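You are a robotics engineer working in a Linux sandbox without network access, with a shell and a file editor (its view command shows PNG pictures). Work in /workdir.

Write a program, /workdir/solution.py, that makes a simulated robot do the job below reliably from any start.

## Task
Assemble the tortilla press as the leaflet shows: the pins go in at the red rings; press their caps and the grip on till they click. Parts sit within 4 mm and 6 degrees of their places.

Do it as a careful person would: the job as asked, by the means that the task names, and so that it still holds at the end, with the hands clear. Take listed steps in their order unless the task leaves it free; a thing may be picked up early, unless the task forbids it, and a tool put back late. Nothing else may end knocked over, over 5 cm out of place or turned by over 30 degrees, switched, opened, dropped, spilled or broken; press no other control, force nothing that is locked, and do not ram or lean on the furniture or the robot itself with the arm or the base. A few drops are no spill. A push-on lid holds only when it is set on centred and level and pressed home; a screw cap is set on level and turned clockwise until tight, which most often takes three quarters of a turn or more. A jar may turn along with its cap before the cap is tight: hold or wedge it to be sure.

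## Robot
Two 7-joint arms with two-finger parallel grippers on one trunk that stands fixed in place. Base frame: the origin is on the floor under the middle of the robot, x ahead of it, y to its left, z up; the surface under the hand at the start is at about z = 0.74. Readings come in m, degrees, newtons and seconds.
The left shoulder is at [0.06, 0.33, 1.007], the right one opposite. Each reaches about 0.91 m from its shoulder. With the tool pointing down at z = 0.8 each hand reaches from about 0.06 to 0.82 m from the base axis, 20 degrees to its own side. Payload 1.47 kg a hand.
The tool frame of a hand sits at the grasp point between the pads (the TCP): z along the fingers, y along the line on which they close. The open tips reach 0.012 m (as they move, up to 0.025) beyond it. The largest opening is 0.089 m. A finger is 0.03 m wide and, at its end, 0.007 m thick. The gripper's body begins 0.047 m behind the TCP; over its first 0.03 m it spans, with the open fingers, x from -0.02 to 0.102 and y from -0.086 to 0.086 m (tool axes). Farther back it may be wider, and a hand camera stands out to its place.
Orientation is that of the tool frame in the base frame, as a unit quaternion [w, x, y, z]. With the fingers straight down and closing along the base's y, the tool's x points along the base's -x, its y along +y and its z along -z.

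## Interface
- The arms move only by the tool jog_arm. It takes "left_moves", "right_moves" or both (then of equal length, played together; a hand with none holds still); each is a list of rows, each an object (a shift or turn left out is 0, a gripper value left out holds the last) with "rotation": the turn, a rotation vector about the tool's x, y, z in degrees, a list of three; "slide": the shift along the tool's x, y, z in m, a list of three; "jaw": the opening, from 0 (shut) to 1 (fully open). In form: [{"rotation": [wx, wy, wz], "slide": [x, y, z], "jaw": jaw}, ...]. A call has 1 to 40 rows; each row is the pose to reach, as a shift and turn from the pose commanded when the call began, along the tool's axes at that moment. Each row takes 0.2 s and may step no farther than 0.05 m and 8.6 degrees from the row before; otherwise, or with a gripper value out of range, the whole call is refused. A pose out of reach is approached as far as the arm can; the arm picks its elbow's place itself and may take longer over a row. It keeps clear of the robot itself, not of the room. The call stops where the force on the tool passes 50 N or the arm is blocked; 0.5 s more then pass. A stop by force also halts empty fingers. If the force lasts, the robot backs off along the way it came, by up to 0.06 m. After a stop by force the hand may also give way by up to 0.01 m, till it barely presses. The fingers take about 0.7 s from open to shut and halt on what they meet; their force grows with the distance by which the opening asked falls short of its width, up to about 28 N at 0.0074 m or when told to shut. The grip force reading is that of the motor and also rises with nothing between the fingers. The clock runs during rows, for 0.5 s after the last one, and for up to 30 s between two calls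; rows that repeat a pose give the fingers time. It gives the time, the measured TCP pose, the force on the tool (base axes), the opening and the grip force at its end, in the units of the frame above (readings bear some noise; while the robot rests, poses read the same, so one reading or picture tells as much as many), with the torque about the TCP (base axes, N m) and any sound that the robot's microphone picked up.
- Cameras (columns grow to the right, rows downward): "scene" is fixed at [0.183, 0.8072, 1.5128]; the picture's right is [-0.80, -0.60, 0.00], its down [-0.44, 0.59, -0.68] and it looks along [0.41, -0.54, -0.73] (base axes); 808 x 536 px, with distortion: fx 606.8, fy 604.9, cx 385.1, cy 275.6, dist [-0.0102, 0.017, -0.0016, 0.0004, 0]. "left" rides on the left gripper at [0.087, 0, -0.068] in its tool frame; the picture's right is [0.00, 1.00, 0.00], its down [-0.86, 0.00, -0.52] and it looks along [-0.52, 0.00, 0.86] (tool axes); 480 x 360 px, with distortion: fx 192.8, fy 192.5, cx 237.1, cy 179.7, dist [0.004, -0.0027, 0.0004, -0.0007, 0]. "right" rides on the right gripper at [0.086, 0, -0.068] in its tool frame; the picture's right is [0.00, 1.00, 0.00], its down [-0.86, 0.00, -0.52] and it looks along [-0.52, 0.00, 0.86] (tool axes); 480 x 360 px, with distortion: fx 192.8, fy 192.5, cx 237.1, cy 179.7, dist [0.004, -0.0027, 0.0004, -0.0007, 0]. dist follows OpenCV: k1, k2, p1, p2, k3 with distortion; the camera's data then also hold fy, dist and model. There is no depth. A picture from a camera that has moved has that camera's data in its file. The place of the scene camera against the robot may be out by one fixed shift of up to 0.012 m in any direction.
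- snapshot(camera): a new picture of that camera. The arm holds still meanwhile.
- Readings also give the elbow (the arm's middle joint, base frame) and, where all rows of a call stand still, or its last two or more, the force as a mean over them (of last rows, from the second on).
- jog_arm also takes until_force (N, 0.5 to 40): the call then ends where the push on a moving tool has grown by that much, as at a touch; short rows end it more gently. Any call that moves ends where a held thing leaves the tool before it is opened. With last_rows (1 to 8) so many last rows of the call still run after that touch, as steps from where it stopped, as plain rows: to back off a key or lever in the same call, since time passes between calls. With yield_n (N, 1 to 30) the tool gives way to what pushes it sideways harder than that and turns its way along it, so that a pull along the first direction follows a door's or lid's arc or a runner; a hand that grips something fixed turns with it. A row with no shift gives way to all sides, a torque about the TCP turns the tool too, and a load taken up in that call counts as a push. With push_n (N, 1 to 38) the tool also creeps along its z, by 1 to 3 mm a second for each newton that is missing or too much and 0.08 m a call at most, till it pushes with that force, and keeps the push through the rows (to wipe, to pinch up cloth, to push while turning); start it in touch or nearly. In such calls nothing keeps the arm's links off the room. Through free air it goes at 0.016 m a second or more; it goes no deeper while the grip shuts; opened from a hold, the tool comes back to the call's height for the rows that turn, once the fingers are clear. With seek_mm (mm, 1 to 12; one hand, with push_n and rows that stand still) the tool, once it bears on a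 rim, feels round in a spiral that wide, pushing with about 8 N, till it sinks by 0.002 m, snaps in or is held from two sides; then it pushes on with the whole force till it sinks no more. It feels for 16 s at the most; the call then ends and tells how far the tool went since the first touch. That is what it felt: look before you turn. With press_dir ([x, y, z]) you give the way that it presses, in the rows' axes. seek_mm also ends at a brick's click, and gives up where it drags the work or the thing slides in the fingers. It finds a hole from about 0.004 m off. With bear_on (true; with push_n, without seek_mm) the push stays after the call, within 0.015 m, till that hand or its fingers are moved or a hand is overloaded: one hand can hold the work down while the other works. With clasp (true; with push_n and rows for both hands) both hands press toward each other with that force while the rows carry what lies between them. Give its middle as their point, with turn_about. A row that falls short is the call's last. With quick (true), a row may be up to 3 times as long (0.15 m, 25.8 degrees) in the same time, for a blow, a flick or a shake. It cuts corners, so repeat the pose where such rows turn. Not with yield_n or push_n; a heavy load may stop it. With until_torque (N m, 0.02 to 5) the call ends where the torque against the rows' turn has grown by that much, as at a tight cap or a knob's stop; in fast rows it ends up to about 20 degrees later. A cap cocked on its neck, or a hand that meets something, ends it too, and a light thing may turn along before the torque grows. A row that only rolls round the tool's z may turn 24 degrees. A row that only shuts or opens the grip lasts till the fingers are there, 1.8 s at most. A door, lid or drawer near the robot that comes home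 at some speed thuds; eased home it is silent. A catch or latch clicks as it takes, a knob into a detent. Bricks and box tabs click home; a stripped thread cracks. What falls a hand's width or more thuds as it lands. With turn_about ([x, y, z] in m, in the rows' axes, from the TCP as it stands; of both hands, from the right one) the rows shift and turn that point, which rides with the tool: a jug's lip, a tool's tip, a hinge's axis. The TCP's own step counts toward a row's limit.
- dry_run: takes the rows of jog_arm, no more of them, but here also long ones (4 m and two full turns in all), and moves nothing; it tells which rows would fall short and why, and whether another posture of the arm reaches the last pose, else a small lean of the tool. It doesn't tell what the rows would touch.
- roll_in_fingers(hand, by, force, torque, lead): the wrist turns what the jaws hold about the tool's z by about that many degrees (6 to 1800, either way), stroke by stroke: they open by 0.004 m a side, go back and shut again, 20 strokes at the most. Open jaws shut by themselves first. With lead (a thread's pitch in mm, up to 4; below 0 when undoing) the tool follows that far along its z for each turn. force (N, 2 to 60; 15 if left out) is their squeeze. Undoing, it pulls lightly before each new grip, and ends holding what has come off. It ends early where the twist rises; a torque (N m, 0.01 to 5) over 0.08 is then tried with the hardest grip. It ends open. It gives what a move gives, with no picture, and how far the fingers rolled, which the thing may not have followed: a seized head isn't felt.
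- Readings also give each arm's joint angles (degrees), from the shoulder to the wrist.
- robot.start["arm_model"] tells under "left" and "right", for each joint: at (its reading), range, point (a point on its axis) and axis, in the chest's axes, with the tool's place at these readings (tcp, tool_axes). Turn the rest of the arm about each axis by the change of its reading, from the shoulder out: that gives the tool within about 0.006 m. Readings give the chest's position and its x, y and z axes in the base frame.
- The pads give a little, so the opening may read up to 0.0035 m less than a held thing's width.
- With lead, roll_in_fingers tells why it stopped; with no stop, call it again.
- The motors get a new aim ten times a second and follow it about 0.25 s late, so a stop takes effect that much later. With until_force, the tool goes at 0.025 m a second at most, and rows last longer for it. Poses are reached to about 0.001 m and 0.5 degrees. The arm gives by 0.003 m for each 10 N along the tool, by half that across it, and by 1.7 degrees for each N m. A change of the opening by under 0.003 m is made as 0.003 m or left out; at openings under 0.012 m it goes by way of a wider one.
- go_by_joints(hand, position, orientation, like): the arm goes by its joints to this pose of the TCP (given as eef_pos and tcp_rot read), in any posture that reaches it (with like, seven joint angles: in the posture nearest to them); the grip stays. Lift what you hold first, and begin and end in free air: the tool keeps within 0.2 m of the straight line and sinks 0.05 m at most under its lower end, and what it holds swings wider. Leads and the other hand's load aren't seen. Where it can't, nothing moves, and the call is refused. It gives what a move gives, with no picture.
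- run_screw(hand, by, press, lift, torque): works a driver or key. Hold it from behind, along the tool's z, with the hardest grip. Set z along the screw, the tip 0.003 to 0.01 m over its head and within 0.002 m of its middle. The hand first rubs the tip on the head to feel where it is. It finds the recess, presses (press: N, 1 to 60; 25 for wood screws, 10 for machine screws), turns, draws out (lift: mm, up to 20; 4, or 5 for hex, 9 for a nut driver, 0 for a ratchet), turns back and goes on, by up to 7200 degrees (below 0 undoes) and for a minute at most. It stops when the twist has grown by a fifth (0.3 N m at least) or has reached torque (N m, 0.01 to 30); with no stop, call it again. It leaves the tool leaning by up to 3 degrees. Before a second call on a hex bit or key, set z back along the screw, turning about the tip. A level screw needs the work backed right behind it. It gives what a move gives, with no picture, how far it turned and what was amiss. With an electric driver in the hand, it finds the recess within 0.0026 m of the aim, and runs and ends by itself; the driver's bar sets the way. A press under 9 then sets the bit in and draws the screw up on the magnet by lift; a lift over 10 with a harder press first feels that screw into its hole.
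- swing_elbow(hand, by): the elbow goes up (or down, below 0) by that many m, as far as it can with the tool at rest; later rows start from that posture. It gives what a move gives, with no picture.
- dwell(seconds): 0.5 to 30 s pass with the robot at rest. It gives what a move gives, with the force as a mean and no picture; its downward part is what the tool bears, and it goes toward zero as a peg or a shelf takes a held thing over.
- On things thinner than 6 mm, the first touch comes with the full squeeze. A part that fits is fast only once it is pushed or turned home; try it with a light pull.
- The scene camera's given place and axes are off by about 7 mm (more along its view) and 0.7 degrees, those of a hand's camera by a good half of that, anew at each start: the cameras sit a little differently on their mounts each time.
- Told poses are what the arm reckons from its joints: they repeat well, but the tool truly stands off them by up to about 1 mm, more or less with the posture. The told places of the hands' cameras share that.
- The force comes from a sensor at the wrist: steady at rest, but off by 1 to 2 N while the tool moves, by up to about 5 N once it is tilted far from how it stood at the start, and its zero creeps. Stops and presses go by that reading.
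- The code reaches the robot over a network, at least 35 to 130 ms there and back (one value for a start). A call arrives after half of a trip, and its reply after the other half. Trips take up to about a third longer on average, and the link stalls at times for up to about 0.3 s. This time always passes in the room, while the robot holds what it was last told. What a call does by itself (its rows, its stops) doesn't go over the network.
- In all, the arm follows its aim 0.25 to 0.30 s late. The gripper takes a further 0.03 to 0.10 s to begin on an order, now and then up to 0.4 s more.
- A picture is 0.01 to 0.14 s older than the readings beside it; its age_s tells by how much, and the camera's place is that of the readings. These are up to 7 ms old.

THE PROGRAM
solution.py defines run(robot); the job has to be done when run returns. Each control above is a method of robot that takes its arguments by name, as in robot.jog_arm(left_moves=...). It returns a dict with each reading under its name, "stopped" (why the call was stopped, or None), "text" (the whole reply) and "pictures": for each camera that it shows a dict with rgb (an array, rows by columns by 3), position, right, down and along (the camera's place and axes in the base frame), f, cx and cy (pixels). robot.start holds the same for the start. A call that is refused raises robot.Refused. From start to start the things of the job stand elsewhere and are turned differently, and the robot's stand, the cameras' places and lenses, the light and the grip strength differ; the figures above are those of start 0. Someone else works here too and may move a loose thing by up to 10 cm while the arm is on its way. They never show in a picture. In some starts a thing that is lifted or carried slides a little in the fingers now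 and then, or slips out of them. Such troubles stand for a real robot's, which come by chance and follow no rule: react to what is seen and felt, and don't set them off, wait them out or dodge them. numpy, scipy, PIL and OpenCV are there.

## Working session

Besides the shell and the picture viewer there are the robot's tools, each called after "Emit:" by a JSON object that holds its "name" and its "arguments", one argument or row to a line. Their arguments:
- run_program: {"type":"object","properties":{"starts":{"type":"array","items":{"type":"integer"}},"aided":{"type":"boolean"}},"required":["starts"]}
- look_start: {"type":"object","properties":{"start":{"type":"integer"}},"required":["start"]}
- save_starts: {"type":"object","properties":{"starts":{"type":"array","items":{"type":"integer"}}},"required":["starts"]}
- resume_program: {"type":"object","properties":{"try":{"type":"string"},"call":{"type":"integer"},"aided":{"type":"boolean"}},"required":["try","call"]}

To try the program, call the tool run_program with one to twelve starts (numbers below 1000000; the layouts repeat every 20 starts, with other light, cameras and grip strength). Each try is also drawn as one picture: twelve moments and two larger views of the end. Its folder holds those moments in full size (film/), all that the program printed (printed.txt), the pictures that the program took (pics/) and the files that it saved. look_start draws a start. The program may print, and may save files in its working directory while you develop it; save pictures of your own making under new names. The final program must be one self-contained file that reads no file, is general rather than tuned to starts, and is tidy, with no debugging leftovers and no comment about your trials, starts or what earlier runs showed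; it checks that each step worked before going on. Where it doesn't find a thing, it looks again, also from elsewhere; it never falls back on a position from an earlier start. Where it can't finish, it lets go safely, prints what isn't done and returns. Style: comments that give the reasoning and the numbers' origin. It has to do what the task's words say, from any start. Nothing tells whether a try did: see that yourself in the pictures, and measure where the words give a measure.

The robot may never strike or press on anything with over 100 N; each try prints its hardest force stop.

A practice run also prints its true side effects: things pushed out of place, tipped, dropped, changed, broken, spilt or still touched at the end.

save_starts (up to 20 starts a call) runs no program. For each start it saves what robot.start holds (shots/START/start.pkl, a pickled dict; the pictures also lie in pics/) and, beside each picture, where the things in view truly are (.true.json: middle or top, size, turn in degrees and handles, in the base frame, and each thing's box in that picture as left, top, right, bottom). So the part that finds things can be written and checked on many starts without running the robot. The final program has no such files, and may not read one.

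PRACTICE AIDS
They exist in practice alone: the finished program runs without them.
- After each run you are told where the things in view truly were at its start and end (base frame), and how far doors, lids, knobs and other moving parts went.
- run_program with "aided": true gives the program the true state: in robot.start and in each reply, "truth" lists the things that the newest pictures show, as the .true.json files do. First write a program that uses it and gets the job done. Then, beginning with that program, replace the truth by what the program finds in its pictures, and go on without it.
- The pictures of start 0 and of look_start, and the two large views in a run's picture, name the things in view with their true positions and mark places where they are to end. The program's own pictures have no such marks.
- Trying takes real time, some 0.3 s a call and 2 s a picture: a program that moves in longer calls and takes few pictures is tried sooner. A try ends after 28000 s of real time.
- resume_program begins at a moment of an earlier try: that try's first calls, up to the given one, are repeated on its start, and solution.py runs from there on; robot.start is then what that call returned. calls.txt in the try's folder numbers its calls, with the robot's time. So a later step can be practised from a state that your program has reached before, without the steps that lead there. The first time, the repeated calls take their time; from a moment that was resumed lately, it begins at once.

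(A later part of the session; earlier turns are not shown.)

```bash
cd /workdir && cat src/c_vision.py
```

```text
# ------------------------------------------------------------------------------------------ vision

class Camera:
    """What has been learnt about one hand camera: its offset from the told place, and its colours."""

    def __init__(self):
        self.offset = np.eye(4)
        self.wood = np.zeros(3)


class View:
    """One picture, with the hands that were in the way when it was taken."""

    def __init__(self, picture, camera, opening, other_hand=None):
        self.camera = camera
        self.image = cv2.GaussianBlur(picture["rgb"].astype(np.float32), (0, 0), 0.6)
        axes = np.c_[picture["right"], picture["down"], picture["along"]]
        self.told = pose_of(picture["position"], Rotation.from_matrix(axes))
        self.tool = self.told @ inv(TOLD_MOUNT)
        self.focal = np.array([picture["f"], picture.get("fy", picture["f"])])
        self.centre = np.array([picture["cx"], picture["cy"]])
        self.distortion = picture.get("dist", (0,) * 5)
        self.hands = [(hand_shape(opening, False), self.tool)] + ([other_hand] if other_hand else [])
        self.height, self.width = self.image.shape[:2]

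    @property
    def pose(self):
        return self.told @ self.camera.offset

    @property
    def eye(self):
        return self.pose[:3, 3]

    def moved(self, tool, other_hands):
        """The same camera at another tool pose with the jaws open, to tell what it would show."""
        view = copy.copy(self)
        view.told, view.hands = tool @ TOLD_MOUNT, [(hand_shape(OPEN, False), tool)] + other_hands
        return view

    def pixels(self, points):
        local = carry(inv(self.pose), points)
        x, y = (np.clip(local[..., i] / np.maximum(local[..., 2], 1e-3), -2, 2) for i in (0, 1))
        k1, k2, p1, p2, k3 = self.distortion
        r2 = x * x + y * y
        radial = 1 + r2 * (k1 + r2 * (k2 + r2 * k3))
        return np.stack([x * radial + 2 * p1 * x * y + p2 * (r2 + 2 * x * x),
                         y * radial + p1 * (r2 + 2 * y * y) + 2 * p2 * x * y], -1) * self.focal + self.centre

    def shows(self, points, obstacles):
        """Which points are in the picture and not hidden; the gripper's body fills the last rows."""
        pixels = self.pixels(points)
        seen = ((pixels > 4) & (pixels < (self.width - 5, 0.89 * self.height))).all(-1)
        for (shape, pose), grown in [(h, 1.2 * MM) for h in self.hands] + [(o, 0) for o in obstacles]:
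            if seen.any():
                back = inv(pose)
                seen[seen] = ~shape.hides(carry(back, self.eye), carry(back, points[seen]), grown)
        return seen

    @cached_property
    def tints(self):
        """Log red/green, log green/blue and log green: a colour cast only adds a constant to them."""
        logs = np.log(self.image + 8)
        return np.dstack([logs[..., 0] - logs[..., 1], logs[..., 1] - logs[..., 2], logs[..., 1]])

    def likeness(self, colour, pixels):
        """How much the picture has the named colour at these pixels (0 to 1), against the bench's wood.

        The limits lie halfway between the values that the materials show under different lights.
        """
        red, yellow, bright = np.moveaxis(sample(self.tints, pixels) - self.camera.wood, -1, 0)
        grey = ramp(red + yellow, -0.1, -0.25)
        if colour == "wood":
            return ramp(np.abs(red), 0.12, 0.07) * ramp(np.abs(yellow), 0.14, 0.08) * ramp(bright, -0.9, -0.6)
        if colour == "tan":
            return ramp(yellow + 0.2 * np.maximum(bright, 0), 0.04, 0.1) * ramp(red - yellow, 0.1, 0.03)
        if colour == "brown":
            return ramp(red - yellow / 2, 0.08, 0.17) * ramp(red - 2 * yellow, 0.8, 0.6)
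        if colour == "red":
            return ramp(red - 2 * yellow, 0.5, 0.8)
        if colour == "dark":
            return np.maximum(grey * ramp(bright, 0.2, -0.05), ramp(bright, -0.7, -1) * ramp(red, 0.1, 0))
        if colour == "white":
            return grey * ramp(bright, 0.0, 0.15)
        return grey


def sample(image, pixels, interpolation=cv2.INTER_LINEAR):
    pixels = pixels.astype(np.float32)
    return cv2.remap(image, pixels[..., 0], pixels[..., 1], interpolation, borderMode=cv2.BORDER_REPLICATE)


def edge_profiles(view, points, tangents, reach, by_hue=None):
    """Scan across each model edge, `reach` pixels each way, in half pixels.

    Returns how far each edge moves in the picture per metre of its point, and along each scan the
    contrast (0 where there is no edge) and the exact offset of the edges in the picture.
    Edges marked `by_hue` ignore brightness: the highlight on a steel shaft outshines its outline.
    """
    pixels = view.pixels(points)
    along = unit(view.pixels(points + tangents * 1e-4) - pixels)
    across = np.c_[-along[:, 1], along[:, 0]]
    rates = ((view.pixels(points + 1e-5 * np.eye(3)[:, None]) - pixels) * across).sum(2).T / 1e-5
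    steps = np.arange(-reach - 1, reach + 1.01, 0.5)
    line = pixels[:, None] + steps[:, None] * across[:, None]
    profile = sum(sample(view.image, line + k * along[:, None], cv2.INTER_CUBIC) for k in (-1.3, 0, 1.3)) / 3
    if by_hue is not None:
        hue = 700 * profile[by_hue] / (profile[by_hue].sum(2, keepdims=True) + 30)
        profile[by_hue] = hue - hue.mean(2, keepdims=True)
    slope = norm(profile[:, 2:] - profile[:, :-2], axis=2)
    before, middle, after = slope[:, :-2], slope[:, 1:-1], slope[:, 2:]
    peak = (middle >= before) & (middle > after)
    exact = steps[2:-2] + peak * 0.25 * (before - after) / np.minimum(before - 2 * middle + after, -1e-6)
    return rates, peak * middle, exact


def nearest_edges(contrast, exact, reach):
    """Pick one edge from each scan: any clear one will do, so contrast counts little above 25."""
    merit = np.minimum(contrast, 25 + 0.1 * contrast) * np.exp(-(exact / reach) ** 2)
    best = np.arange(len(merit)), merit.argmax(1)
    return exact[best], contrast[best]


def visible_edges(view, shape, pose, obstacles):
    """Indices of the outline and crease points that the view shows, about 3 pixels apart or more."""
    eye = carry(inv(pose), view.eye)
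    rays = eye - shape.points
    toward = unit(rays)
    a, b = (toward * shape.normal_a).sum(1), (toward * shape.normal_b).sum(1)
    edge = ((a > 0) != (b > 0)) | (shape.sharp & (np.minimum(a, b) > 0.15))
    length = shape.lengths * norm(np.cross(toward, shape.tangents), axis=1) * view.focal[0] / norm(rays, axis=1)
    index = np.flatnonzero(edge & (shape.rank < length / 3))
    lifted = shape.points[index] + 1.5 * MM * toward[index]  # so that an edge does not hide itself
    return index[view.shows(carry(pose, lifted), [(shape, pose)] + obstacles)]


def scan_part(view, part, pose, index, reach):
    """The scans across a part's edges, with their rates by the part's pose and the camera's offset."""
    local = part.shape.points[index]
    points = carry(pose, local)
    steel = (part.shape.solid_of[index] == 1) & (part.kind.colour == "grey")
    rates, *scans = edge_profiles(view, points, part.shape.tangents[index] @ pose[:3, :3].T, reach, steel)
    in_part, in_camera = rates @ pose[:3, :3], rates @ view.pose[:3, :3]
    by_pose = np.c_[in_part, np.cross(local, in_part)]
    by_camera = -np.c_[in_camera, np.cross(carry(inv(view.pose), points), in_camera)]
    return scans, by_pose, by_camera


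def in_place(offsets, contrast, reach):
    """1 for a clear edge just where the model has it, less for faint ones and for outliers."""
    return ramp(contrast, 3, 13) / (1 + (offsets / (0.3 * reach)) ** 2) ** 2


def edge_equations(view, part, pose, index, reach):
    """Residuals, weights and rates for a least-squares step."""
    scans, by_pose, by_camera = scan_part(view, part, pose, index, reach)
    offsets, contrast = nearest_edges(*scans, reach)
    # Edges are good to 0.4 pixel, but the errors along one part are worth only some 60 independent ones.
    weights = in_place(offsets, contrast, reach) / 0.4 ** 2 * min(1, 60 / len(index))
    return offsets, weights, by_pose, by_camera


def spread(pose, about, millimetres, degrees):
    """A pose's likely errors along and round the axes of `about`, as six columns in its own axes."""
    relative = inv(pose) @ about
    turn, place = relative[:3, :3], relative[:3, 3]
    adjoint = np.block([[turn, np.cross(place, turn.T).T], [np.zeros((3, 3)), turn]])
    return adjoint * np.r_[np.multiply(millimetres, MM), np.radians(degrees)]


def on_level(pose):
    """The spread for a part that lies on something level: free to slide and turn, not to tip."""
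    return spread(pose, frame(*pose[:3, 3]), (9, 9, 0.3), (0.1, 0.1, 7))


def vote_pose(part, pose, errors, view, obstacles):
    """Try a grid over the three largest of the `errors`, and take the pose with most edges in place."""
    for scale in (1, 0.25):
        index = visible_edges(view, part.shape, pose, obstacles)
        if len(index) < 8:
            break
        index = index[::len(index) // 150 + 1]
        effect = scan_part(view, part, pose, index, 1)[1] @ errors * scale
        loosest = np.argsort(np.abs(effect).mean(0))[3:]
        grid = box(*[np.linspace(-1000, 1000, 13)] * 3)
        moves = grid @ effect[:, loosest].T
        reach = int(min(np.abs(moves).max(), 50)) + 2
        contrast = scan_part(view, part, pose, index, reach)[0][0]
        width = max(1.5, np.abs(effect[:, loosest]).mean() / 4)  # in half pixels; bridges the grid's steps
        votes = cv2.GaussianBlur(ramp(contrast, 5, 20).astype(np.float32), (0, 1), width) * 2.5 * width
        votes = np.minimum(votes, 1) ** 2
        slots = np.clip((2 * (moves + reach)).round().astype(int), 0, votes.shape[1] - 1)
        score = votes[np.arange(len(index)), slots].mean(1) - 0.01 * (grid ** 2).sum(1)
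        pose = pose @ twist(errors[:, loosest] @ grid[score.argmax()] * scale)
    return pose


def fit_pose(part, start, errors, views, obstacles):
    """Move the model from `start` until its edges lie on those in the views: vote, then Gauss-Newton."""
    prior = inv(errors @ errors.T)
    pose = vote_pose(part, start, errors, views[0], obstacles)
    for round_, reach in enumerate((3, 3, 2, 1.5, 1.5)):
        if round_ % 3 == 0:
            shown = [visible_edges(view, part.shape, pose, obstacles) for view in views]
        matrix, vector = prior.copy(), -prior @ untwist(inv(start) @ pose)
        for view, index in zip(views, shown):
            if len(index):
                offsets, weights, rates, _ = edge_equations(view, part, pose, index, reach)
                matrix += rates.T @ (rates * weights[:, None])
                vector += rates.T @ (weights * offsets)
        pose = pose @ twist(np.linalg.solve(matrix, vector))
    return pose


def agreement(part, pose, views, obstacles):
    """How well the views bear out a pose (0 to 1): edges in place, times colour in place.

    The long edges of a bar still fit when it has slid along itself, so the edges that fix x and
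    those that fix y are counted apart, and the worse of the two has half the say.
    """
    hits, shares, colours = [], [], []
    for view in views:
        index = visible_edges(view, part.shape, pose, obstacles)
        if len(index):
            scans, rates, _ = scan_part(view, part, pose, index, 3)
            hits.append(in_place(*nearest_edges(*scans, 3), 3))
            shares.append(unit(rates[:, :3])[:, :2] ** 2)
        inside = carry(pose, part.kind.inside)
        inside = inside[view.shows(inside, obstacles)]
        if len(inside):
            colours.append(view.likeness(part.kind.colour, view.pixels(inside)[None])[0])
    if not colours or sum(map(len, hits)) < 8:
        return 0.0
    hits, shares = np.concatenate(hits), np.vstack(shares)
    worse = ((hits @ shares + hits.mean()) / (shares.sum(0) + 1)).min()
    return float(np.sqrt(hits.mean() * worse) * ramp(np.concatenate(colours).mean(), 0.15, 0.6))


def bore_shade(part, pose, view, obstacles):
    """How much darker than its rim the middle of the end face is that the view shows (log ratio).

    Returns that and the sign of the end, +1 for the one that the pose takes for the mouth; or None.
    """
    half, diameter = part.kind.bore
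    ray = unit(carry(inv(pose), view.eye))
    end = np.sign(ray[0])
    circle = rod([(0, 1)], 12)
    face = np.array([end * half * MM, 0, 0])
    middle, rim = (carry(pose, face + circle * size) for size in (0.45 * diameter, diameter + 5))
    if abs(ray[0]) < 0.4 or view.shows(np.vstack([middle, rim]), obstacles).mean() < 0.8:
        return None
    grey = view.image.mean(2)
    inner, outer = (np.median(sample(grey, view.pixels(points)[None])) for points in (middle, rim))
    return float(np.log((outer + 4) / (inner + 4))), end


def calibrate_on_fingers(views):
    """Shift a camera until the outline of its own open fingers is where the pictures have it.

    The told place is several millimetres out. The fingers are black, so the brightest value of each
    pixel over all views gives them the best contrast.
    """
    view, camera = views[0], views[0].camera
    image, view.image = view.image, np.max([v.image for v in views], axis=0)
    x, y, tip = PAD_HALF_WIDTH, OPEN / MM / 2 - 0.1, 10.7  # the rounded tip looks 1.3 mm short
    back = y + PAD_THICKNESS
    lines = (((-x, y, tip - 3), (-x, y, tip - 33), 14, (0, -1, 0)),
             ((3 - x, y, tip), (x - 5, y, tip), 8, (0, -1, 0)),
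             ((x, y + 2.5, tip), (x, back - 1.5, tip), 4, (0, 0, 1)),
             ((x, back, tip - 2), (x, back, tip - 11), 6, (0, 1, 0)))
    rows = np.array([np.array([point * MM, unit(np.subtract(end, start)), outward]) * (1, k, 1)
                     for k in (1, -1) for start, end, count, outward in lines
                     for point in np.linspace(start, end, count)])
    points = carry(view.tool, rows[:, 0])
    tangents, outward = (rows[:, i] @ view.tool[:3, :3].T for i in (1, 2))
    pixels = view.pixels(points)
    across = unit(view.pixels(points + tangents * 1e-4) - pixels)[:, ::-1] * (-1, 1)
    across *= np.sign(((view.pixels(points + outward * 1e-4) - pixels) * across).sum(1))[:, None]
    # First a plain search over 16 mm each way, for dark inside the outline and bright outside.
    shifts = box(*[np.linspace(-16, 16, 27)] * 3)
    moved = view.pixels(points - shifts[:, None] @ view.pose[:3, :3].T)
    shade = cv2.GaussianBlur(np.log(view.image.mean(2) + 20), (0, 0), 1.2)
    step = np.clip(sample(shade, moved + 1.5 * across) - sample(shade, moved - 1.5 * across), -0.5, 0.5)
    camera.offset = camera.offset @ frame(*shifts[step.mean(1).argmax()])
    for reach in (3, 2, 1.5, 1.5):
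        rates, *scans = edge_profiles(view, points, tangents, reach)
        offsets, contrast = nearest_edges(*scans, reach)
        weights = (contrast > 12) / (1 + (offsets / (0.3 * reach)) ** 2)
        shift = np.linalg.lstsq(-rates @ view.pose[:3, :3] * weights[:, None], offsets * weights, rcond=None)
        camera.offset = camera.offset @ frame(*shift[0])
    view.image = image


def calibrate_on_parts(parts, views):
    """Fit the cameras' offsets and the parts' poses to all the views at once.

    The fingers have fixed where each camera sees its TCP, to under a millimetre; what is left is
    mainly a turn about that point, which the task puts at some tenths of a degree.
    """
    cameras = list({id(view.camera): view.camera for view in views}.values())
    starts = [part.pose for part in parts] + [camera.offset for camera in cameras]
    spreads = [on_level(part.pose) for part in parts]
    spreads += [spread(TOLD_MOUNT, np.eye(4), (0.3,) * 3, (0.5,) * 3) for _ in cameras]
    priors = [inv(errors @ errors.T) for errors in spreads]
    poses = list(starts)
    for reach in (7, 6, 5, 4, 3, 3, 2, 2, 1.5):
        matrix, vector = np.zeros((6 * len(poses),) * 2), np.zeros(6 * len(poses))
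        for k, (start, pose, prior) in enumerate(zip(starts, poses, priors)):
            matrix[6 * k:6 * k + 6, 6 * k:6 * k + 6] = prior
            vector[6 * k:6 * k + 6] = -prior @ untwist(inv(start) @ pose)
        for view, (k, part) in itertools.product(views, enumerate(parts)):
            index = visible_edges(view, part.shape, part.pose, [(p.shape, p.pose) for p in parts if p != part])
            if len(index):
                offsets, weights, *rates = edge_equations(view, part, part.pose, index, reach)
                c = len(parts) + cameras.index(view.camera)
                slots, rates = np.r_[6 * k:6 * k + 6, 6 * c:6 * c + 6], np.hstack(rates)
                matrix[np.ix_(slots, slots)] += rates.T @ (rates * weights[:, None])
                vector[slots] += rates.T @ (weights * offsets)
        poses = [pose @ twist(step) for pose, step in zip(poses, np.linalg.solve(matrix, vector).reshape(-1, 6))]
        for part, pose in zip(parts, poses):
            part.pose = pose
        for camera, pose in zip(cameras, poses[len(parts):]):
            camera.offset = pose


# A plan of all that the arms can reach, for the search: rows run along x, columns along y.
CELL = 2.5 * MM
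PLAN = np.dstack(np.meshgrid(np.arange(0.25, 1.05, CELL), np.arange(-0.55, 0.8, CELL), indexing="ij"))


def cell_of(points):
    return (points[..., :2] - PLAN[0, 0]) / CELL


def read_plan(layer, points):
    cells = np.clip(cell_of(points).round().astype(int), 0, np.subtract(PLAN.shape[:2], 1))
    return layer[cells[..., 0], cells[..., 1]]


def plan_view(views, colour, heights, covers=()):
    """The views' likeness to a colour (or with None their tints), laid on a surface of given heights.

    Hands and the (shape, pose) `covers` are left out. Near, steep views count most. Returns the
    mean and where there is one.
    """
    points = np.dstack([PLAN, np.broadcast_to(heights, PLAN.shape[:2])])
    total = weight = 0
    for view in views:
        valid = np.zeros((view.height, view.width), np.uint8)
        valid[2:int(0.89 * view.height), 2:-2] = 1
        for shape, pose in view.hands + list(covers):
            for solid in shape.solids:
                corners = carry(pose, solid)
                if carry(inv(view.pose), corners)[:, 2].min() > 0.01:
                    cv2.fillConvexPoly(valid, cv2.convexHull(view.pixels(corners).astype(np.int32)), 0)
        valid = cv2.erode(valid, np.ones((5, 5), np.uint8))
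        pixels = view.pixels(points)
        share = sample(valid, pixels, cv2.INTER_NEAREST) / norm(points - view.eye, axis=2) ** 3
        layer = view.likeness(colour, pixels) if colour else sample(view.tints, pixels)
        total = total + share[..., None] * np.atleast_3d(layer)
        weight = weight + share
    return np.squeeze(total / np.maximum(weight, 1e-9)[..., None]).astype(np.float32), weight > 0


def learn_wood(views):
    """Take the bench's colour in one camera: the median of the warm tints that cover most of it."""
    tints, seen = plan_view(views, None, BENCH)
    tints = tints[seen & (PLAN[..., 0] > 0.4) & (PLAN[..., 0] < 0.8)]
    warm = (tints[:, 0] > 0.08) & (tints[:, 0] < 0.35) & (tints[:, 1] > 0.15) & (tints[:, 1] < 0.5)
    views[0].camera.wood = np.median(tints[warm & (tints[:, 2] > 4)], axis=0).astype(np.float32)


def outline_matches(layer, rectangles, allowed, count):
    """The best (score, cell, yaw) for an outline: the colour inside it, less that in a band round it."""
    corners = [box((x0, x1), (y0, y1), (0,)) for x0, x1, y0, y1 in rectangles]
    radius = norm(np.vstack(corners), axis=1).max()
    half = int(radius / CELL) + 6
    best, best_yaw = np.full(layer.shape, -1, np.float32), np.zeros(layer.shape)
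    for yaw in np.arange(0, 360, 4 if radius > 0.05 else 10):
        inner = np.zeros((2 * half + 1,) * 2, np.uint8)
        for rectangle in corners:
            cells = carry(frame(yaw=yaw), rectangle)[:, 1::-1] / CELL + half
            cv2.fillConvexPoly(inner, cv2.convexHull((16 * cells).astype(np.int32)), 1, shift=4)
        band = cv2.dilate(inner, np.ones((9, 9), np.uint8)) - inner
        score = cv2.filter2D(layer, -1, (inner / inner.sum() - band / band.sum()).astype(np.float32))
        best_yaw[score > best] = yaw
        best = np.maximum(best, score)
    best[~allowed] = -1
    matches = []
    for _ in range(count):
        cell = np.unravel_index(best.argmax(), best.shape)
        if best[cell] > 0.15:
            matches.append((best[cell], cell, best_yaw[cell]))
        best[norm(PLAN - PLAN[cell], axis=2) < max(0.02, radius / 4)] = -1
    return matches
```

```bash
cd /workdir && cat dev/rec.py dev/lib.py dev/lg.sh dev/build.sh dev/resume.py; cat dev/show.py | head -40; ls runs | tail -20
```

```text
# ---- development recorder (not part of the final program)
import pickle as _pk, time as _tm, traceback as _tb, zlib as _zl, builtins as _bi
_F=None
def _log(*a): _F.write(' '.join(map(str,a))+'\n'); _F.flush()
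def print(*a): _bi.print(f'#{len(_R.log)}',*a); _log('PRINT',*a)
def _d(T):
    sp,l=spin_and_lean(T); return f'{(T[:3,3]*1000).round(1).tolist()} {sp:.0f}/{norm(l):.0f}'
class _Rec:
    def __init__(s,robot): s.r=robot; s.start=robot.start; s.Refused=robot.Refused; s.log=[]; s.fits=[]; s.n=0
    def __getattr__(s,name):
        def call(**k):
            try: r=getattr(s.r,name)(**k)
            except s.Refused as e: s.log.append((name,k,'REFUSED '+str(e))); print('   REFUSED',name,e); raise
            s.log.append((name,k,r)); n=len(s.log)
            if name=='dry_run':
                if 'every row is in reach' not in r['text']: _log('  #',n,'dry',r['text'][-300:].replace('\n',' '))
            elif name=='snapshot': _log('  #',n,'snap',k['camera'])
            else:
                extra=[l for l in r['text'].split('\n') if l and not l.startswith(('time_s','left_','right_','chest','left joints','right joints'))]
                hs=[h for h in SIDE if h+'_moves' in k or k.get('hand')==h]; o=''
                for h in hs:
                    w,x,y,z=r[h+'_tcp_rot']; T=pose_of(r[h+'_eef_pos'],Rotation.from_quat([x,y,z,w]))
                    o+=f" {h[0].upper()} {_d(T)} w{r[h+'_width']*1000:.1f} F{r.get(h+'_mean force',r[h+'_force'])}"+(f" el{np.round(r[h+'_elbow'],2).tolist()}" if 'until_force' not in k and len(hs)==1 else '')
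                _log('  #',n,f"t{r.get('time_s'):.0f}",name.replace('jog_arm','jog'),k.get('until_force',''),o,' | '.join(extra)[:230])
            return r
        return call
def _hook(cls,name,after=None,before=None):
    f=getattr(cls,name)
    def g(self,*a,**k):
        if before: before(self,*a,**k)
        r=f(self,*a,**k)
        if after: after(self,r,*a,**k)
        return r
    setattr(cls,name,g)
def _view(self,r,*a,**k): r.n=len(_R.log)
_hook(Handler,'view_of',_view)
def _fit(self,r,part,guesses,views,*a,**k):
    if r[1] is None: return
    _R.fits.append((len(_R.log),[v.n for v in views],[v.camera.offset for v in views],part.name,r[0],r[1],guesses[0]))
    if len(views)<5:
        d=untwist(inv(guesses[0])@r[1]); _log(f'      fit {part.name} {r[0]:.2f}',(d[:3]*1000).round(1).tolist(),np.degrees(d[3:]).round(1).tolist())
_hook(World,'best_fit',_fit)
def _save(self,seat):
    w=self.world
    st=dict(call=len(_R.log),step=self.seats.index(seat),parts=[(p.pose,p.mouth_known) for p in w.parts+[w.rest]],mounted=[w.parts.index(p) for p in w.mounted],
            cams={h:(c.offset,c.wood) for h,c in self.cameras.items()},room=[(sh.solids,T) for sh,T in w.room],inland=(w.inland*1000).clip(0,255).astype(np.uint8),bare=(w.bare*1000).clip(0,255).astype(np.uint8))
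    _pk.dump(st,open(f"state{st['step']}.pkl",'wb'))
def _state(self,tag):
    _log(tag,' '.join(f"{p.name}{(p.pose[:3,3]*1000).round().astype(int).tolist()}/{heading(p.pose[:,0]):.0f}" if p.pose is not None else p.name+'?' for p in self.world.parts))
_hook(Handler,'survey',lambda self,r:_state(self,'SURVEY'))
_hook(Assembly,'complete',lambda self,r,seat:_log('DONE' if r else 'FAILED',seat.name,np.round(np.multiply(seat.misfit(),(1000,1000,1)),1) if seat.part.pose is not None else None),lambda self,seat:(_log('STEP',seat.name),_save(self,seat)))
_hook(Planner,'first_leg',lambda self,r,part,goal:_log(' PLAN',part.name,r[0][0],_d(part.pose@r[0][1]),'->',_d(r[0][3]@r[0][1]),'final' if r[1] else 'stage'))
_hook(Assembly,'sight',lambda self,r,seat,v:_log('    sight',np.round(np.multiply(seat.misfit(),(1000,1000,1)),1).tolist()))
_hook(Assembly,'line_up',lambda self,r,seat:_log('    line_up',np.round(r*1000,1).tolist()))
_hook(Assembly,'advance',lambda self,r,*a:_log('    short',round(r*1000,1)))
for _n in ('guide','press','back_up','examine'): _hook(Assembly,_n,None,lambda self,seat,*a,_n=_n:_log(' '+_n.upper(),np.round(np.multiply(seat.misfit(),(1000,1000,1)),1).tolist()))
for _n in ('locate','find_mouth','pick','lay_down'): _hook(Handler,_n,None,lambda self,part,*a,_n=_n:_log(' '+_n.upper(),part.name))
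_bs=bore_shade
def bore_shade(*a):
    r=_bs(*a); _log('      shade',r); return r
_run=run
def run(robot):
    global _R,_F
    _F=open('log.txt','w'); _R=_Rec(robot); t=_tm.time()
    try: (_experiment if '_experiment' in globals() else _run)(_R)
    except Exception: print(_tb.format_exc())
    finally:
        print('calls',len(_R.log),'real',round(_tm.time()-t),'cpu',round(_tm.process_time()))
        open('rec.pkl','wb').write(_zl.compress(_pk.dumps((dict(robot.start),_R.log)),1))
        _pk.dump(_R.fits,open('fits.pkl','wb'))
import sys,glob,pickle,json,os,time
ns={}
def load(upto='z'):
    src=''.join(open(f).read() for f in sorted(glob.glob('/workdir/src/*.py')) if os.path.basename(f)[0]<=upto)
    open('/workdir/tmp/_sol.py','w').write(src); sys.path.insert(0,'/workdir/tmp')
    import _sol; return _sol
def truth(i):
    th={}
    for c in('scene','left','right'):
        for t in json.load(open(f'/workdir/shots/{i%20}/pics/000_{c}.true.json'))['things']: th[t['name'],tuple(t['centre'])]=t
    return list(th.values())
import numpy as np, cv2
def overlay(S,view,things,scale=3,extra=()):
    im=cv2.resize(np.clip(view.image,0,255).astype(np.uint8)[...,::-1],None,fx=scale,fy=scale,interpolation=cv2.INTER_CUBIC)
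    for k,(sh,T) in enumerate(things):
        i=S.visible_edges(view,sh,T,[t for j,t in enumerate(things) if j!=k])
        for u in view.pixels(S.carry(T,sh.points[i])): cv2.circle(im,tuple(((u+.5)*scale-.5).round().astype(int)),1,(255,255,0),-1)
    for sh,T in extra:
        for u in view.pixels(S.carry(T,sh.points)): cv2.circle(im,tuple(((u+.5)*scale-.5).round().astype(int)),1,(255,0,255),-1)
    return im
NAMES={'base':'press base','lid':'press lid','lever':'press lever','grip':'lever grip','pin':'hinge pin','cap':'end cap','pin rest':'pin rest'}
CENTRE={'lid':(0,.02,0),'lever':(0,.014,0),'pin':(.05,0,0)}; YAW={'pin':180,'cap':-99,'grip':-90}
def true_pose(S,name,t):
    z={'pin':.7603,'cap':.7505,'grip':.7525}.get(name,.74)
    return S.frame(*t['centre'][:2],z,t['yaw']+YAW.get(name,0))@S.frame(*-np.array(CENTRE.get(name,(0,0,0))))
def errors(S,w,i):
    out=[]
    for p in w.parts+[w.rest]:
        if p.pose is None: out.append(f'{p.name}:MISSING'); continue
        T=min((true_pose(S,p.name,t) for t in truth(i) if t['name']==NAMES[p.name]),key=lambda T:np.linalg.norm(T[:3,3]-p.pose[:3,3]))
        d=np.linalg.norm(T[:3,3]-p.pose[:3,3])*1000; a=S.wrap(S.heading(p.pose[:,0])-S.heading(T[:,0]))
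        if p.name in('cap','grip','pin rest'): a=(a+90)%180-90
        out.append(f'{p.name[-4:]}:{d:.1f}/{a:.0f}'+('!!' if d>5 or abs(a)>(8 if p.name!='cap' else 99) else ''))
    return ' '.join(out)
import zlib
def rec(path): return pickle.loads(zlib.decompress(open(path+'/rec.pkl','rb').read()))
class _Stop(BaseException): pass
class Fake:
    """Replays a run's replies; after `upto` calls it stops, or (free) pretends that moves succeed."""
    class Refused(Exception): pass
    def __init__(s,start,log,upto): s.start,s.log,s.upto,s.n=start,log,upto,0
    def __getattr__(s,name):
        def call(**k):
            if s.n>=s.upto or s.log[s.n][0]!=name: raise _Stop(name)
            s.n+=1; r=s.log[s.n-1][2]
            if isinstance(r,str): raise s.Refused(r)
            return r
        return call
def job_at(S,run,upto):
    """The state of a run after so many calls, as a job of the present code."""
    cache=f'/workdir/tmp/job_{run}_{upto}.pkl'; start,log=rec('/workdir/runs/'+run)
    if not os.path.exists(cache):
        src=open(f'/workdir/runs/{run}/solution.py').read().split('# ---- development recorder')[0]; ns={'print':lambda *a:None}; exec(src,ns)
        jobs=[]; init=ns['Assembly'].__init__
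        def keep(self,robot): jobs.append(self); init(self,robot)
        ns['Assembly'].__init__=keep; f=Fake(start,log,upto)
        try: ns['run'](f)
        except _Stop: pass
        j=jobs[0]; w=j.world; assert f.n==upto,f.n
        pickle.dump(dict(parts=[{k:v for k,v in vars(p).items() if k not in('kind','shape')} for p in w.parts+[w.rest]],mounted=[w.parts.index(p) for p in w.mounted],cams={h:(c.offset,c.wood) for h,c in j.cameras.items()},
             room=[(sh.solids,T) for sh,T in w.room],inland=w.inland,bare=w.bare,arms={k:v for k,v in vars(j.arms).items() if k!='robot'},busy=j.busy),open(cache,'wb'))
    st=pickle.load(open(cache,'rb')); job=S.Assembly(Fake(start,log,0)); w=job.world
    for p,d in zip(w.parts+[w.rest],st['parts']): vars(p).update(d)
    w.mounted=[w.parts[k] for k in st['mounted']]; vars(job.arms).update(st['arms']); job.busy=st['busy']
    for h,(o,wd) in st['cams'].items(): job.cameras[h].offset,job.cameras[h].wood=o,wd
    w.room=[(S.Shape(s,spacing=0.02 if k==2 else 1),T) for k,(s,T) in enumerate(st['room'])]; w.inland,w.bare=st['inland'],st['bare']; job.log=log
    return job
def view_at(S,job,n):
    name,k,r=job.log[n-1]; c=k['camera']; last=[x[2] for x in job.log[:n] if x[0] in('jog_arm','go_by_joints','swing_elbow') and not isinstance(x[2],str)][-1]; o=S.OTHER[c]
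    w,x,y,z=last[o+'_tcp_rot']; return S.View(r['pictures'][c],job.cameras[c],last[c+'_width'],(S.hand_shape(last[o+'_width']),S.pose_of(last[o+'_eef_pos'],S.Rotation.from_quat([x,y,z,w]))))
def dd(S,T):
    sp,l=S.spin_and_lean(T); return f'{(T[:3,3]*1000).round().astype(int).tolist()} {sp:.0f}/{np.linalg.norm(l):.0f}'
#!/bin/bash
# lg.sh dir from_pattern [lines] [width]
sed -n "/$2/,\$p" runs/$1/log.txt | grep -v "go_by" | sed 's/stopped in row \([0-9]*\) ([a-z]* hand): the force on the tool changed by as much as was asked.*/TOUCH \1/; s/ el\[.*\] *$//; s/, /,/g; s/   */ /g' | head -${3:-80} | cut -c1-${4:-150}
#!/bin/bash
# build.sh final | dev [experiment]
cd /workdir
if [ "$1" = final ]; then cat src/*.py | grep -v '# DEV$' > solution.py
else cat src/*.py > solution.py; grep -q '^def run' solution.py || echo 'def run(robot): pass' >> solution.py; cat dev/rec.py $2 >> solution.py; fi
python -m py_compile solution.py && wc -l solution.py
# resume.py RUN STEP [last_step]: writes tmp/resume_exp.py, which carries on from the state that RUN saved before STEP
import sys,pickle,zlib,base64
raw=open(f'runs/{sys.argv[1]}/state{sys.argv[2]}.pkl','rb').read(); st=pickle.loads(raw); last=int(sys.argv[3]) if len(sys.argv)>3 else 6
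open('tmp/resume_exp.py','w').write(f"""
import base64 as _b64
def _experiment(robot):
    st=_pk.loads(_zl.decompress(_b64.b64decode({base64.b64encode(zlib.compress(raw,9))!r})))
    robot.start=dict(robot.start); robot.start['pictures']={{h:robot.snapshot(camera=h)['pictures'][h] for h in SIDE}}
    job=Assembly(robot); w=job.world
    for p,(T,k) in zip(w.parts+[w.rest],st['parts']): p.pose,p.mouth_known,p.last_place=T,k,None if T is None else T[:2,3]
    w.mounted=[w.parts[k] for k in st['mounted']]
    for h,(o,wd) in st['cams'].items(): job.cameras[h].offset,job.cameras[h].wood=o,wd
    w.room=[(Shape(s,spacing=0.02 if k==2 else 1),T) for k,(s,T) in enumerate(st['room'])]; w.inland,w.bare=st['inland']*np.float32(MM),st['bare']*np.float32(MM)
    for seat in job.seats[st['step']:{last}+1]:
        if not job.complete(seat): break
""")
print('call',st['call'])
# show.py run_dir scale cols n[@x0,y0,x1,y1] ... : snapshots by call number, with the fits made on them
import sys; sys.path.insert(0,'dev')
from lib import *
S=load('h'); globals().update({k:v for k,v in vars(S).items() if not k.startswith('__')})
d=sys.argv[1]; sc=float(sys.argv[2]); cols=int(sys.argv[3]); s,log=rec(d); fits=pickle.load(open(d+'/fits.pkl','rb')); w=World(); shapes={p.name:p.shape for p in w.parts+[w.rest]}
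ims=[]
for a in sys.argv[4:]:
    raw=a.endswith('r'); a=a.rstrip('r'); n=int(a.split('@')[0]); name,k,r=log[n-1]; c=k['camera']
    last=[x[2] for x in log[:n] if x[0]=='jog_arm'][-1]; cam=Camera(); v=View(r['pictures'][c],cam,last[c+'_width']); th={}
    v.image=r['pictures'][c]['rgb'].astype(np.float32)
    for m,ns,offs,pn,score,T,g in fits:
        if n in ns and m<=n+0:
            cam.offset=offs[ns.index(n)]
            if pn not in th or score>th[pn][0]-0.08*0: th[pn]=(score,T)
    im=overlay(S,v,[] if raw else [(shapes[p],T) for p,(q,T) in th.items()],sc)
    if '@' in a: x0,y0,x1,y1=(int(float(q)*sc) for q in a.split('@')[1].split(',')); im=im[y0:y1,x0:x1].copy()
    cv2.putText(im,f'{n} '+' '.join(f'{p} {q:.2f}' for p,(q,T) in th.items()),(4,14),0,0.5,(0,255,0),1); ims.append(im)
h=max(i.shape[0] for i in ims); wd=max(i.shape[1] for i in ims)
ims=[np.pad(i,((0,h-i.shape[0]),(0,wd-i.shape[1]),(0,0))) for i in ims]; ims+=[ims[0]*0]*(-len(ims)%cols)
cv2.imwrite('tmp/a.png',np.vstack([np.hstack(ims[k:k+cols]) for k in range(0,len(ims),cols)]))
005_start37
005_start39
006_start23
006_start28
007_start23
007_start28
008_start23
008_start28
009_start20
009_start21
009_start23
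009_start28
010_start20
010_start21
010_start22
010_start23
010_start25
010_start26
010_start28
010_start30
```

```bash
cd /workdir && grep -n "PRINT\|^STEP\|^DONE\|^FAILED" runs/010_start21/log.txt; dev/lg.sh 010_start21 "^ PRESS" 50 170
```

```text
18:STEP lid
63:DONE lid [-0.6  0.4  0.2]
64:STEP lid's pin
145:DONE lid's pin [1.2 0.4 0.6]
146:STEP lid's pin's cap
217:PRINT lid's pin's cap: it is not in its place
235:PRINT lid's pin's cap: the cap is not where it was
239:PRINT lid's pin's cap: the cap is not where it was
243:PRINT lid's pin's cap: the cap is not where it was
244:FAILED lid's pin's cap [-606.1  165.5   22.1]
245:PRINT calls 174 real 506 cpu 23
 PRESS [24.7,1.5,0.4]
 # 136 snap right
 fit cap 0.29 [0.7,0.1,-0.4] [0.0,0.2,0.0]
 fit cap 0.26 [-2.2,0.1,0.2] [-0.0,-7.6,0.0]
 line_up [0.2,-0.4,0.3]
 # 137 t336 jog 4.0 R [437.3,42.8,815.6] 81/21 w21.2 F[-0.3,0.26,0.09] 
 short 18.8
 BACK_UP [18.8,0.6,0.2]
 # 139 t341 jog L [456.5,234.0,893.5] -97/30 w0.0 F[0.21,-0.93,-0.25]
 # 140 t346 jog 10.0 L [455.8,234.5,808.2] -97/30 w0.0 F[0.42,-0.62,-0.38] 
 # 141 t348 jog 4.0 L [454.2,210.5,808.7] -97/30 w0.0 F[0.93,1.66,-0.17] 
 # 142 t351 jog 4.0 R [439.7,61.5,814.6] 81/20 w21.2 F[-0.2,-0.07,-0.35] 
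 short 0.1
 # 143 t352 jog L [453.9,210.8,808.7] -97/30 w0.0 F[0.8,2.96,-0.29] R [440.6,62.6,814.2] 81/20 w21.2 F[-1.08,-3.62,0.56] 
 # 144 t353 jog L [454.3,211.4,808.7] -97/29 w0.0 F[0.89,3.92,-0.2] R [440.9,63.5,813.8] 81/20 w21.2 F[-1.9,-7.21,1.72] 
 # 145 t355 jog L [454.7,211.0,809.1] -97/29 w0.0 F[1.79,9.47,-0.49] R [441.3,63.5,813.4] 80/20 w21.2 F[-3.58,-13.22,3.63] 
 # 146 t356 jog L [455.0,210.7,809.2] -97/29 w0.0 F[2.49,15.1,-0.2] R [441.6,63.6,813.5] 80/20 w21.2 F[-6.25,-19.07,6.19] 
 # 147 t358 jog L [455.0,209.8,809.3] -96/29 w0.0 F[1.65,20.09,-0.18] R [441.5,63.8,813.8] 80/20 w21.2 F[-7.41,-23.09,7.14] heard: snap
 # 148 t360 jog L [455.3,210.4,809.1] -97/30 w0.0 F[1.14,0.5,-0.7] R [441.3,63.5,813.6] 81/20 w21.2 F[0.0,1.63,-0.17] 
 # 149 t361 jog R [441.8,62.6,814.2] 81/21 w26.4 F[-0.4,0.64,0.02]
 # 150 t364 jog 10.0 R [451.4,50.2,856.2] 81/21 w26.4 F[-0.35,0.1,0.22] 
 # 151 t366 jog 10.0 L [456.7,230.6,809.0] -97/30 w0.0 F[0.25,-1.04,-0.42] 
 EXAMINE [-1.9,2.1,0.7]
 # 152 t371 jog 10.0 L [457.6,230.8,902.8] -97/30 w0.0 F[-0.01,-0.82,-0.47] 
 # 154 t377 jog L [400.2,520.4,999.3] 130/0 w0.0 F[0.0,0.27,-0.36]
 # 156 t381 jog 10.0 R [451.2,50.6,907.3] 81/21 w26.4 F[-0.46,0.47,-0.05] 
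 # 158 t385 jog R [408.8,123.0,899.1] 120/0 w88.4 F[-0.36,0.18,0.13]
 # 159 t387 jog 10.0 R [408.8,122.3,878.0] 120/0 w88.4 F[-0.7,0.09,0.04] 
 # 160 snap right
 fit base 0.62 [-0.3,0.0,-1.3] [0.3,-0.2,-0.0]
 fit base 0.52 [0.3,-0.8,-0.0] [-0.0,0.0,0.6]
 fit lid 0.58 [0.9,-1.5,0.3] [-0.2,-0.3,0.1]
 fit lid 0.46 [0.7,-0.5,0.8] [0.4,-0.2,0.6]
 fit cap 0.12 [1.9,-1.1,-0.2] [-23.6,-0.2,-0.0]
 fit cap 0.16 [4.9,-0.6,-0.4] [-37.0,0.1,-0.1]
PRINT lid's pin's cap: it is not in its place
 LOCATE cap
 # 161 t389 jog 10.0 R [409.0,122.5,887.4] 120/0 w88.4 F[-0.35,0.1,-0.05] 
 # 163 t391 jog R [420.8,104.1,946.9] 120/0 w88.4 F[-0.6,0.15,0.29]
 # 164 snap right
 fit cap 0.24 [9.7,-8.7,-0.0] [0.0,0.0,0.0]
 fit cap 0.45 [-7.0,-5.6,-0.0] [-0.0,-0.0,114.0]
 fit cap 0.59 [1.7,-3.3,-0.0] [0.0,0.0,60.6]
 fit cap 0.45 [3.5,9.7,0.0] [-0.0,0.0,150.9]
 fit cap 0.39 [2.1,13.0,0.0] [-0.0,0.0,148.9]
 FIND_MOUTH cap
 # 166 t398 jog R [401.6,-519.9,1002.1] -130/0 w88.4 F[-0.65,-0.05,0.24]
 # 167 t399 jog 10.0 R [400.3,-520.2,1000.1] -130/0 w88.4 F[-0.68,0.03,0.16] 
 # 170 t408 jog L [678.0,671.7,903.5] -120/20 w88.8 F[0.17,0.17,-0.34]
 # 171 t413 jog 10.0 L [679.1,672.6,790.5] -120/20 w88.8 F[0.17,0.04,-0.26] 
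```

```bash
cd /workdir && dev/lg.sh 010_start22 "^ GUIDE" 45 170; echo ------; head -60 runs/010_start25/log.txt | cut -c1-200 | grep -v "snap\|jog"
```

```text
 GUIDE [92.3,0.9,0.6]
 # 45 t113 jog 4.0 L [609.0,151.4,864.2] 173/0 w36.0 F[0.15,0.0,-4.52] 
 short 48.1
 # 46 snap right
 fit base 0.61 [-0.0,0.3,-0.8] [0.0,0.1,-0.0]
 fit base 0.57 [0.4,0.2,-0.2] [0.0,0.0,0.0]
 fit lid 0.72 [0.2,0.3,0.4] [-0.4,0.3,0.3]
 fit lid 0.72 [0.2,0.3,0.5] [-0.4,0.3,0.3]
 sight [48.8,0.6,0.9]
 # 47 t118 jog 4.0 L [609.5,151.6,816.6] 173/0 w36.0 F[0.48,-0.01,-1.0] TOUCH 20
 short 1.1
 # 48 t119 jog L [609.6,151.6,816.6] 173/0 w40.4 F[0.15,0.06,-0.34]
 # 49 t122 jog 10.0 L [609.4,151.3,862.1] 173/0 w40.4 F[0.05,-0.07,0.16] 
 EXAMINE [1.1,0.1,0.6]
 # 51 t128 jog R [399.5,-519.9,999.9] -130/0 w88.8 F[-0.08,-0.03,0.2]
 # 53 t131 jog 10.0 L [609.4,151.6,899.0] 173/0 w40.4 F[0.01,-0.02,0.23] 
 # 55 t134 jog L [590.7,128.7,964.3] -150/0 w88.4 F[-0.08,0.02,0.23]
 # 56 snap left
 fit base 0.67 [1.1,-1.0,0.0] [-0.1,-0.1,0.1]
 fit base 0.67 [1.0,-1.0,0.0] [-0.0,-0.0,0.1]
 fit lid 0.06 [-0.1,0.1,-0.3] [0.1,-0.1,-0.6]
 fit lid 0.07 [-0.0,0.1,-0.6] [0.2,-0.4,-0.6]
PRINT lid: it is not in its place
 LOCATE lid
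 # 58 t138 jog L [502.1,153.2,923.8] 180/20 w88.4 F[0.0,-0.16,0.28]
 # 59 snap left
 fit lid 0.33 [3.9,12.4,-0.1] [0.0,0.1,-89.0]
 fit lid 0.17 [-0.8,-11.1,-0.0] [0.0,0.0,179.0]
 fit lid 0.10 [-10.4,-0.5,-0.0] [0.0,-0.0,177.4]
 fit lid 0.08 [1.6,0.2,0.0] [-0.0,0.0,88.6]
 fit lid 0.16 [-11.1,-1.1,0.0] [0.0,-0.0,94.2]
 fit lid 0.08 [0.4,-0.8,-0.0] [-0.0,0.0,-88.3]
 fit lid 0.13 [-0.1,-7.4,0.0] [0.0,0.0,88.9]
 fit lid 0.12 [0.7,8.3,0.0] [-0.0,-0.0,-0.8]
 # 61 t142 jog L [594.2,152.5,921.8] 180/20 w88.4 F[0.21,0.0,0.1]
 # 62 snap left
 fit lid 0.20 [11.1,-7.9,-0.1] [0.1,0.0,-177.0]
 fit lid 0.09 [-7.3,4.8,-0.0] [0.0,-0.0,-0.5]
 fit lid 0.06 [5.1,-4.9,0.0] [0.0,0.0,178.4]
 fit lid 0.04 [-3.1,0.8,0.0] [0.0,0.0,-1.4]
 fit lid 0.05 [5.1,0.3,0.0] [0.0,0.0,-88.7]
 fit lid 0.06 [3.2,-1.4,-0.0] [-0.0,-0.0,-8.7]
 fit lid 0.06 [2.4,8.1,-0.0] [-0.0,0.0,-1.2]
 fit lid 0.06 [6.9,7.9,0.0] [0.0,-0.0,7.4]
 # 64 t149 jog L [620.1,380.2,951.4] 90/0 w88.4 F[0.03,0.15,0.09]
------
  # 3 t9 go_by_joints   R [400.0, -520.7, 998.9] -130/0 w88.8 F[0.3, 0.0, 0.1] el[0.03, -0.32, 1.3] 
  # 16 t35 go_by_joints   L [399.6, 518.5, 1000.9] 130/0 w88.8 F[-0.2, -0.3, -0.3] el[0.03, 0.31, 1.3] 
SURVEY base? lid? lever[735, 115, 739]/-94 grip[802, 13, 752]/156 pin[548, -40, 760]/85 pin[494, -36, 760]/85 cap[662, -74, 750]/85 cap[643, 7, 751]/122
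STEP lid
 LOCATE base
  # 30 t78 go_by_joints   R [400.4, -520.1, 1001.0] -130/0 w88.8 F[0.5, 0.4, 0.2] el[0.03, -0.32, 1.3] 
  # 42 t97 go_by_joints   L [400.1, 519.5, 999.0] 130/0 w88.8 F[-0.1, 0.0, 0.2] el[0.03, 0.32, 1.3] 
PRINT lid: the base is not to be found
 LOCATE base
  # 55 t124 go_by_joints   R [400.5, -520.9, 1000.4] -129/0 w88.8 F[0.1, 0.3, 0.2] el[0.03, -0.32, 1.3] 
  # 67 t144 go_by_joints   L [400.0, 519.6, 999.5] 130/0 w88.8 F[-0.2, -0.2, 0.0] el[0.03, 0.32, 1.3] 
PRINT lid: the base is not to be found
```

```bash
cd /workdir && python dev/show.py runs/010_start21 2 2 136 160 && cp tmp/a.png tmp/b.png && python dev/show.py runs/010_start22 1.5 2 46 56 59r 62r
```

```text
(no output)
```

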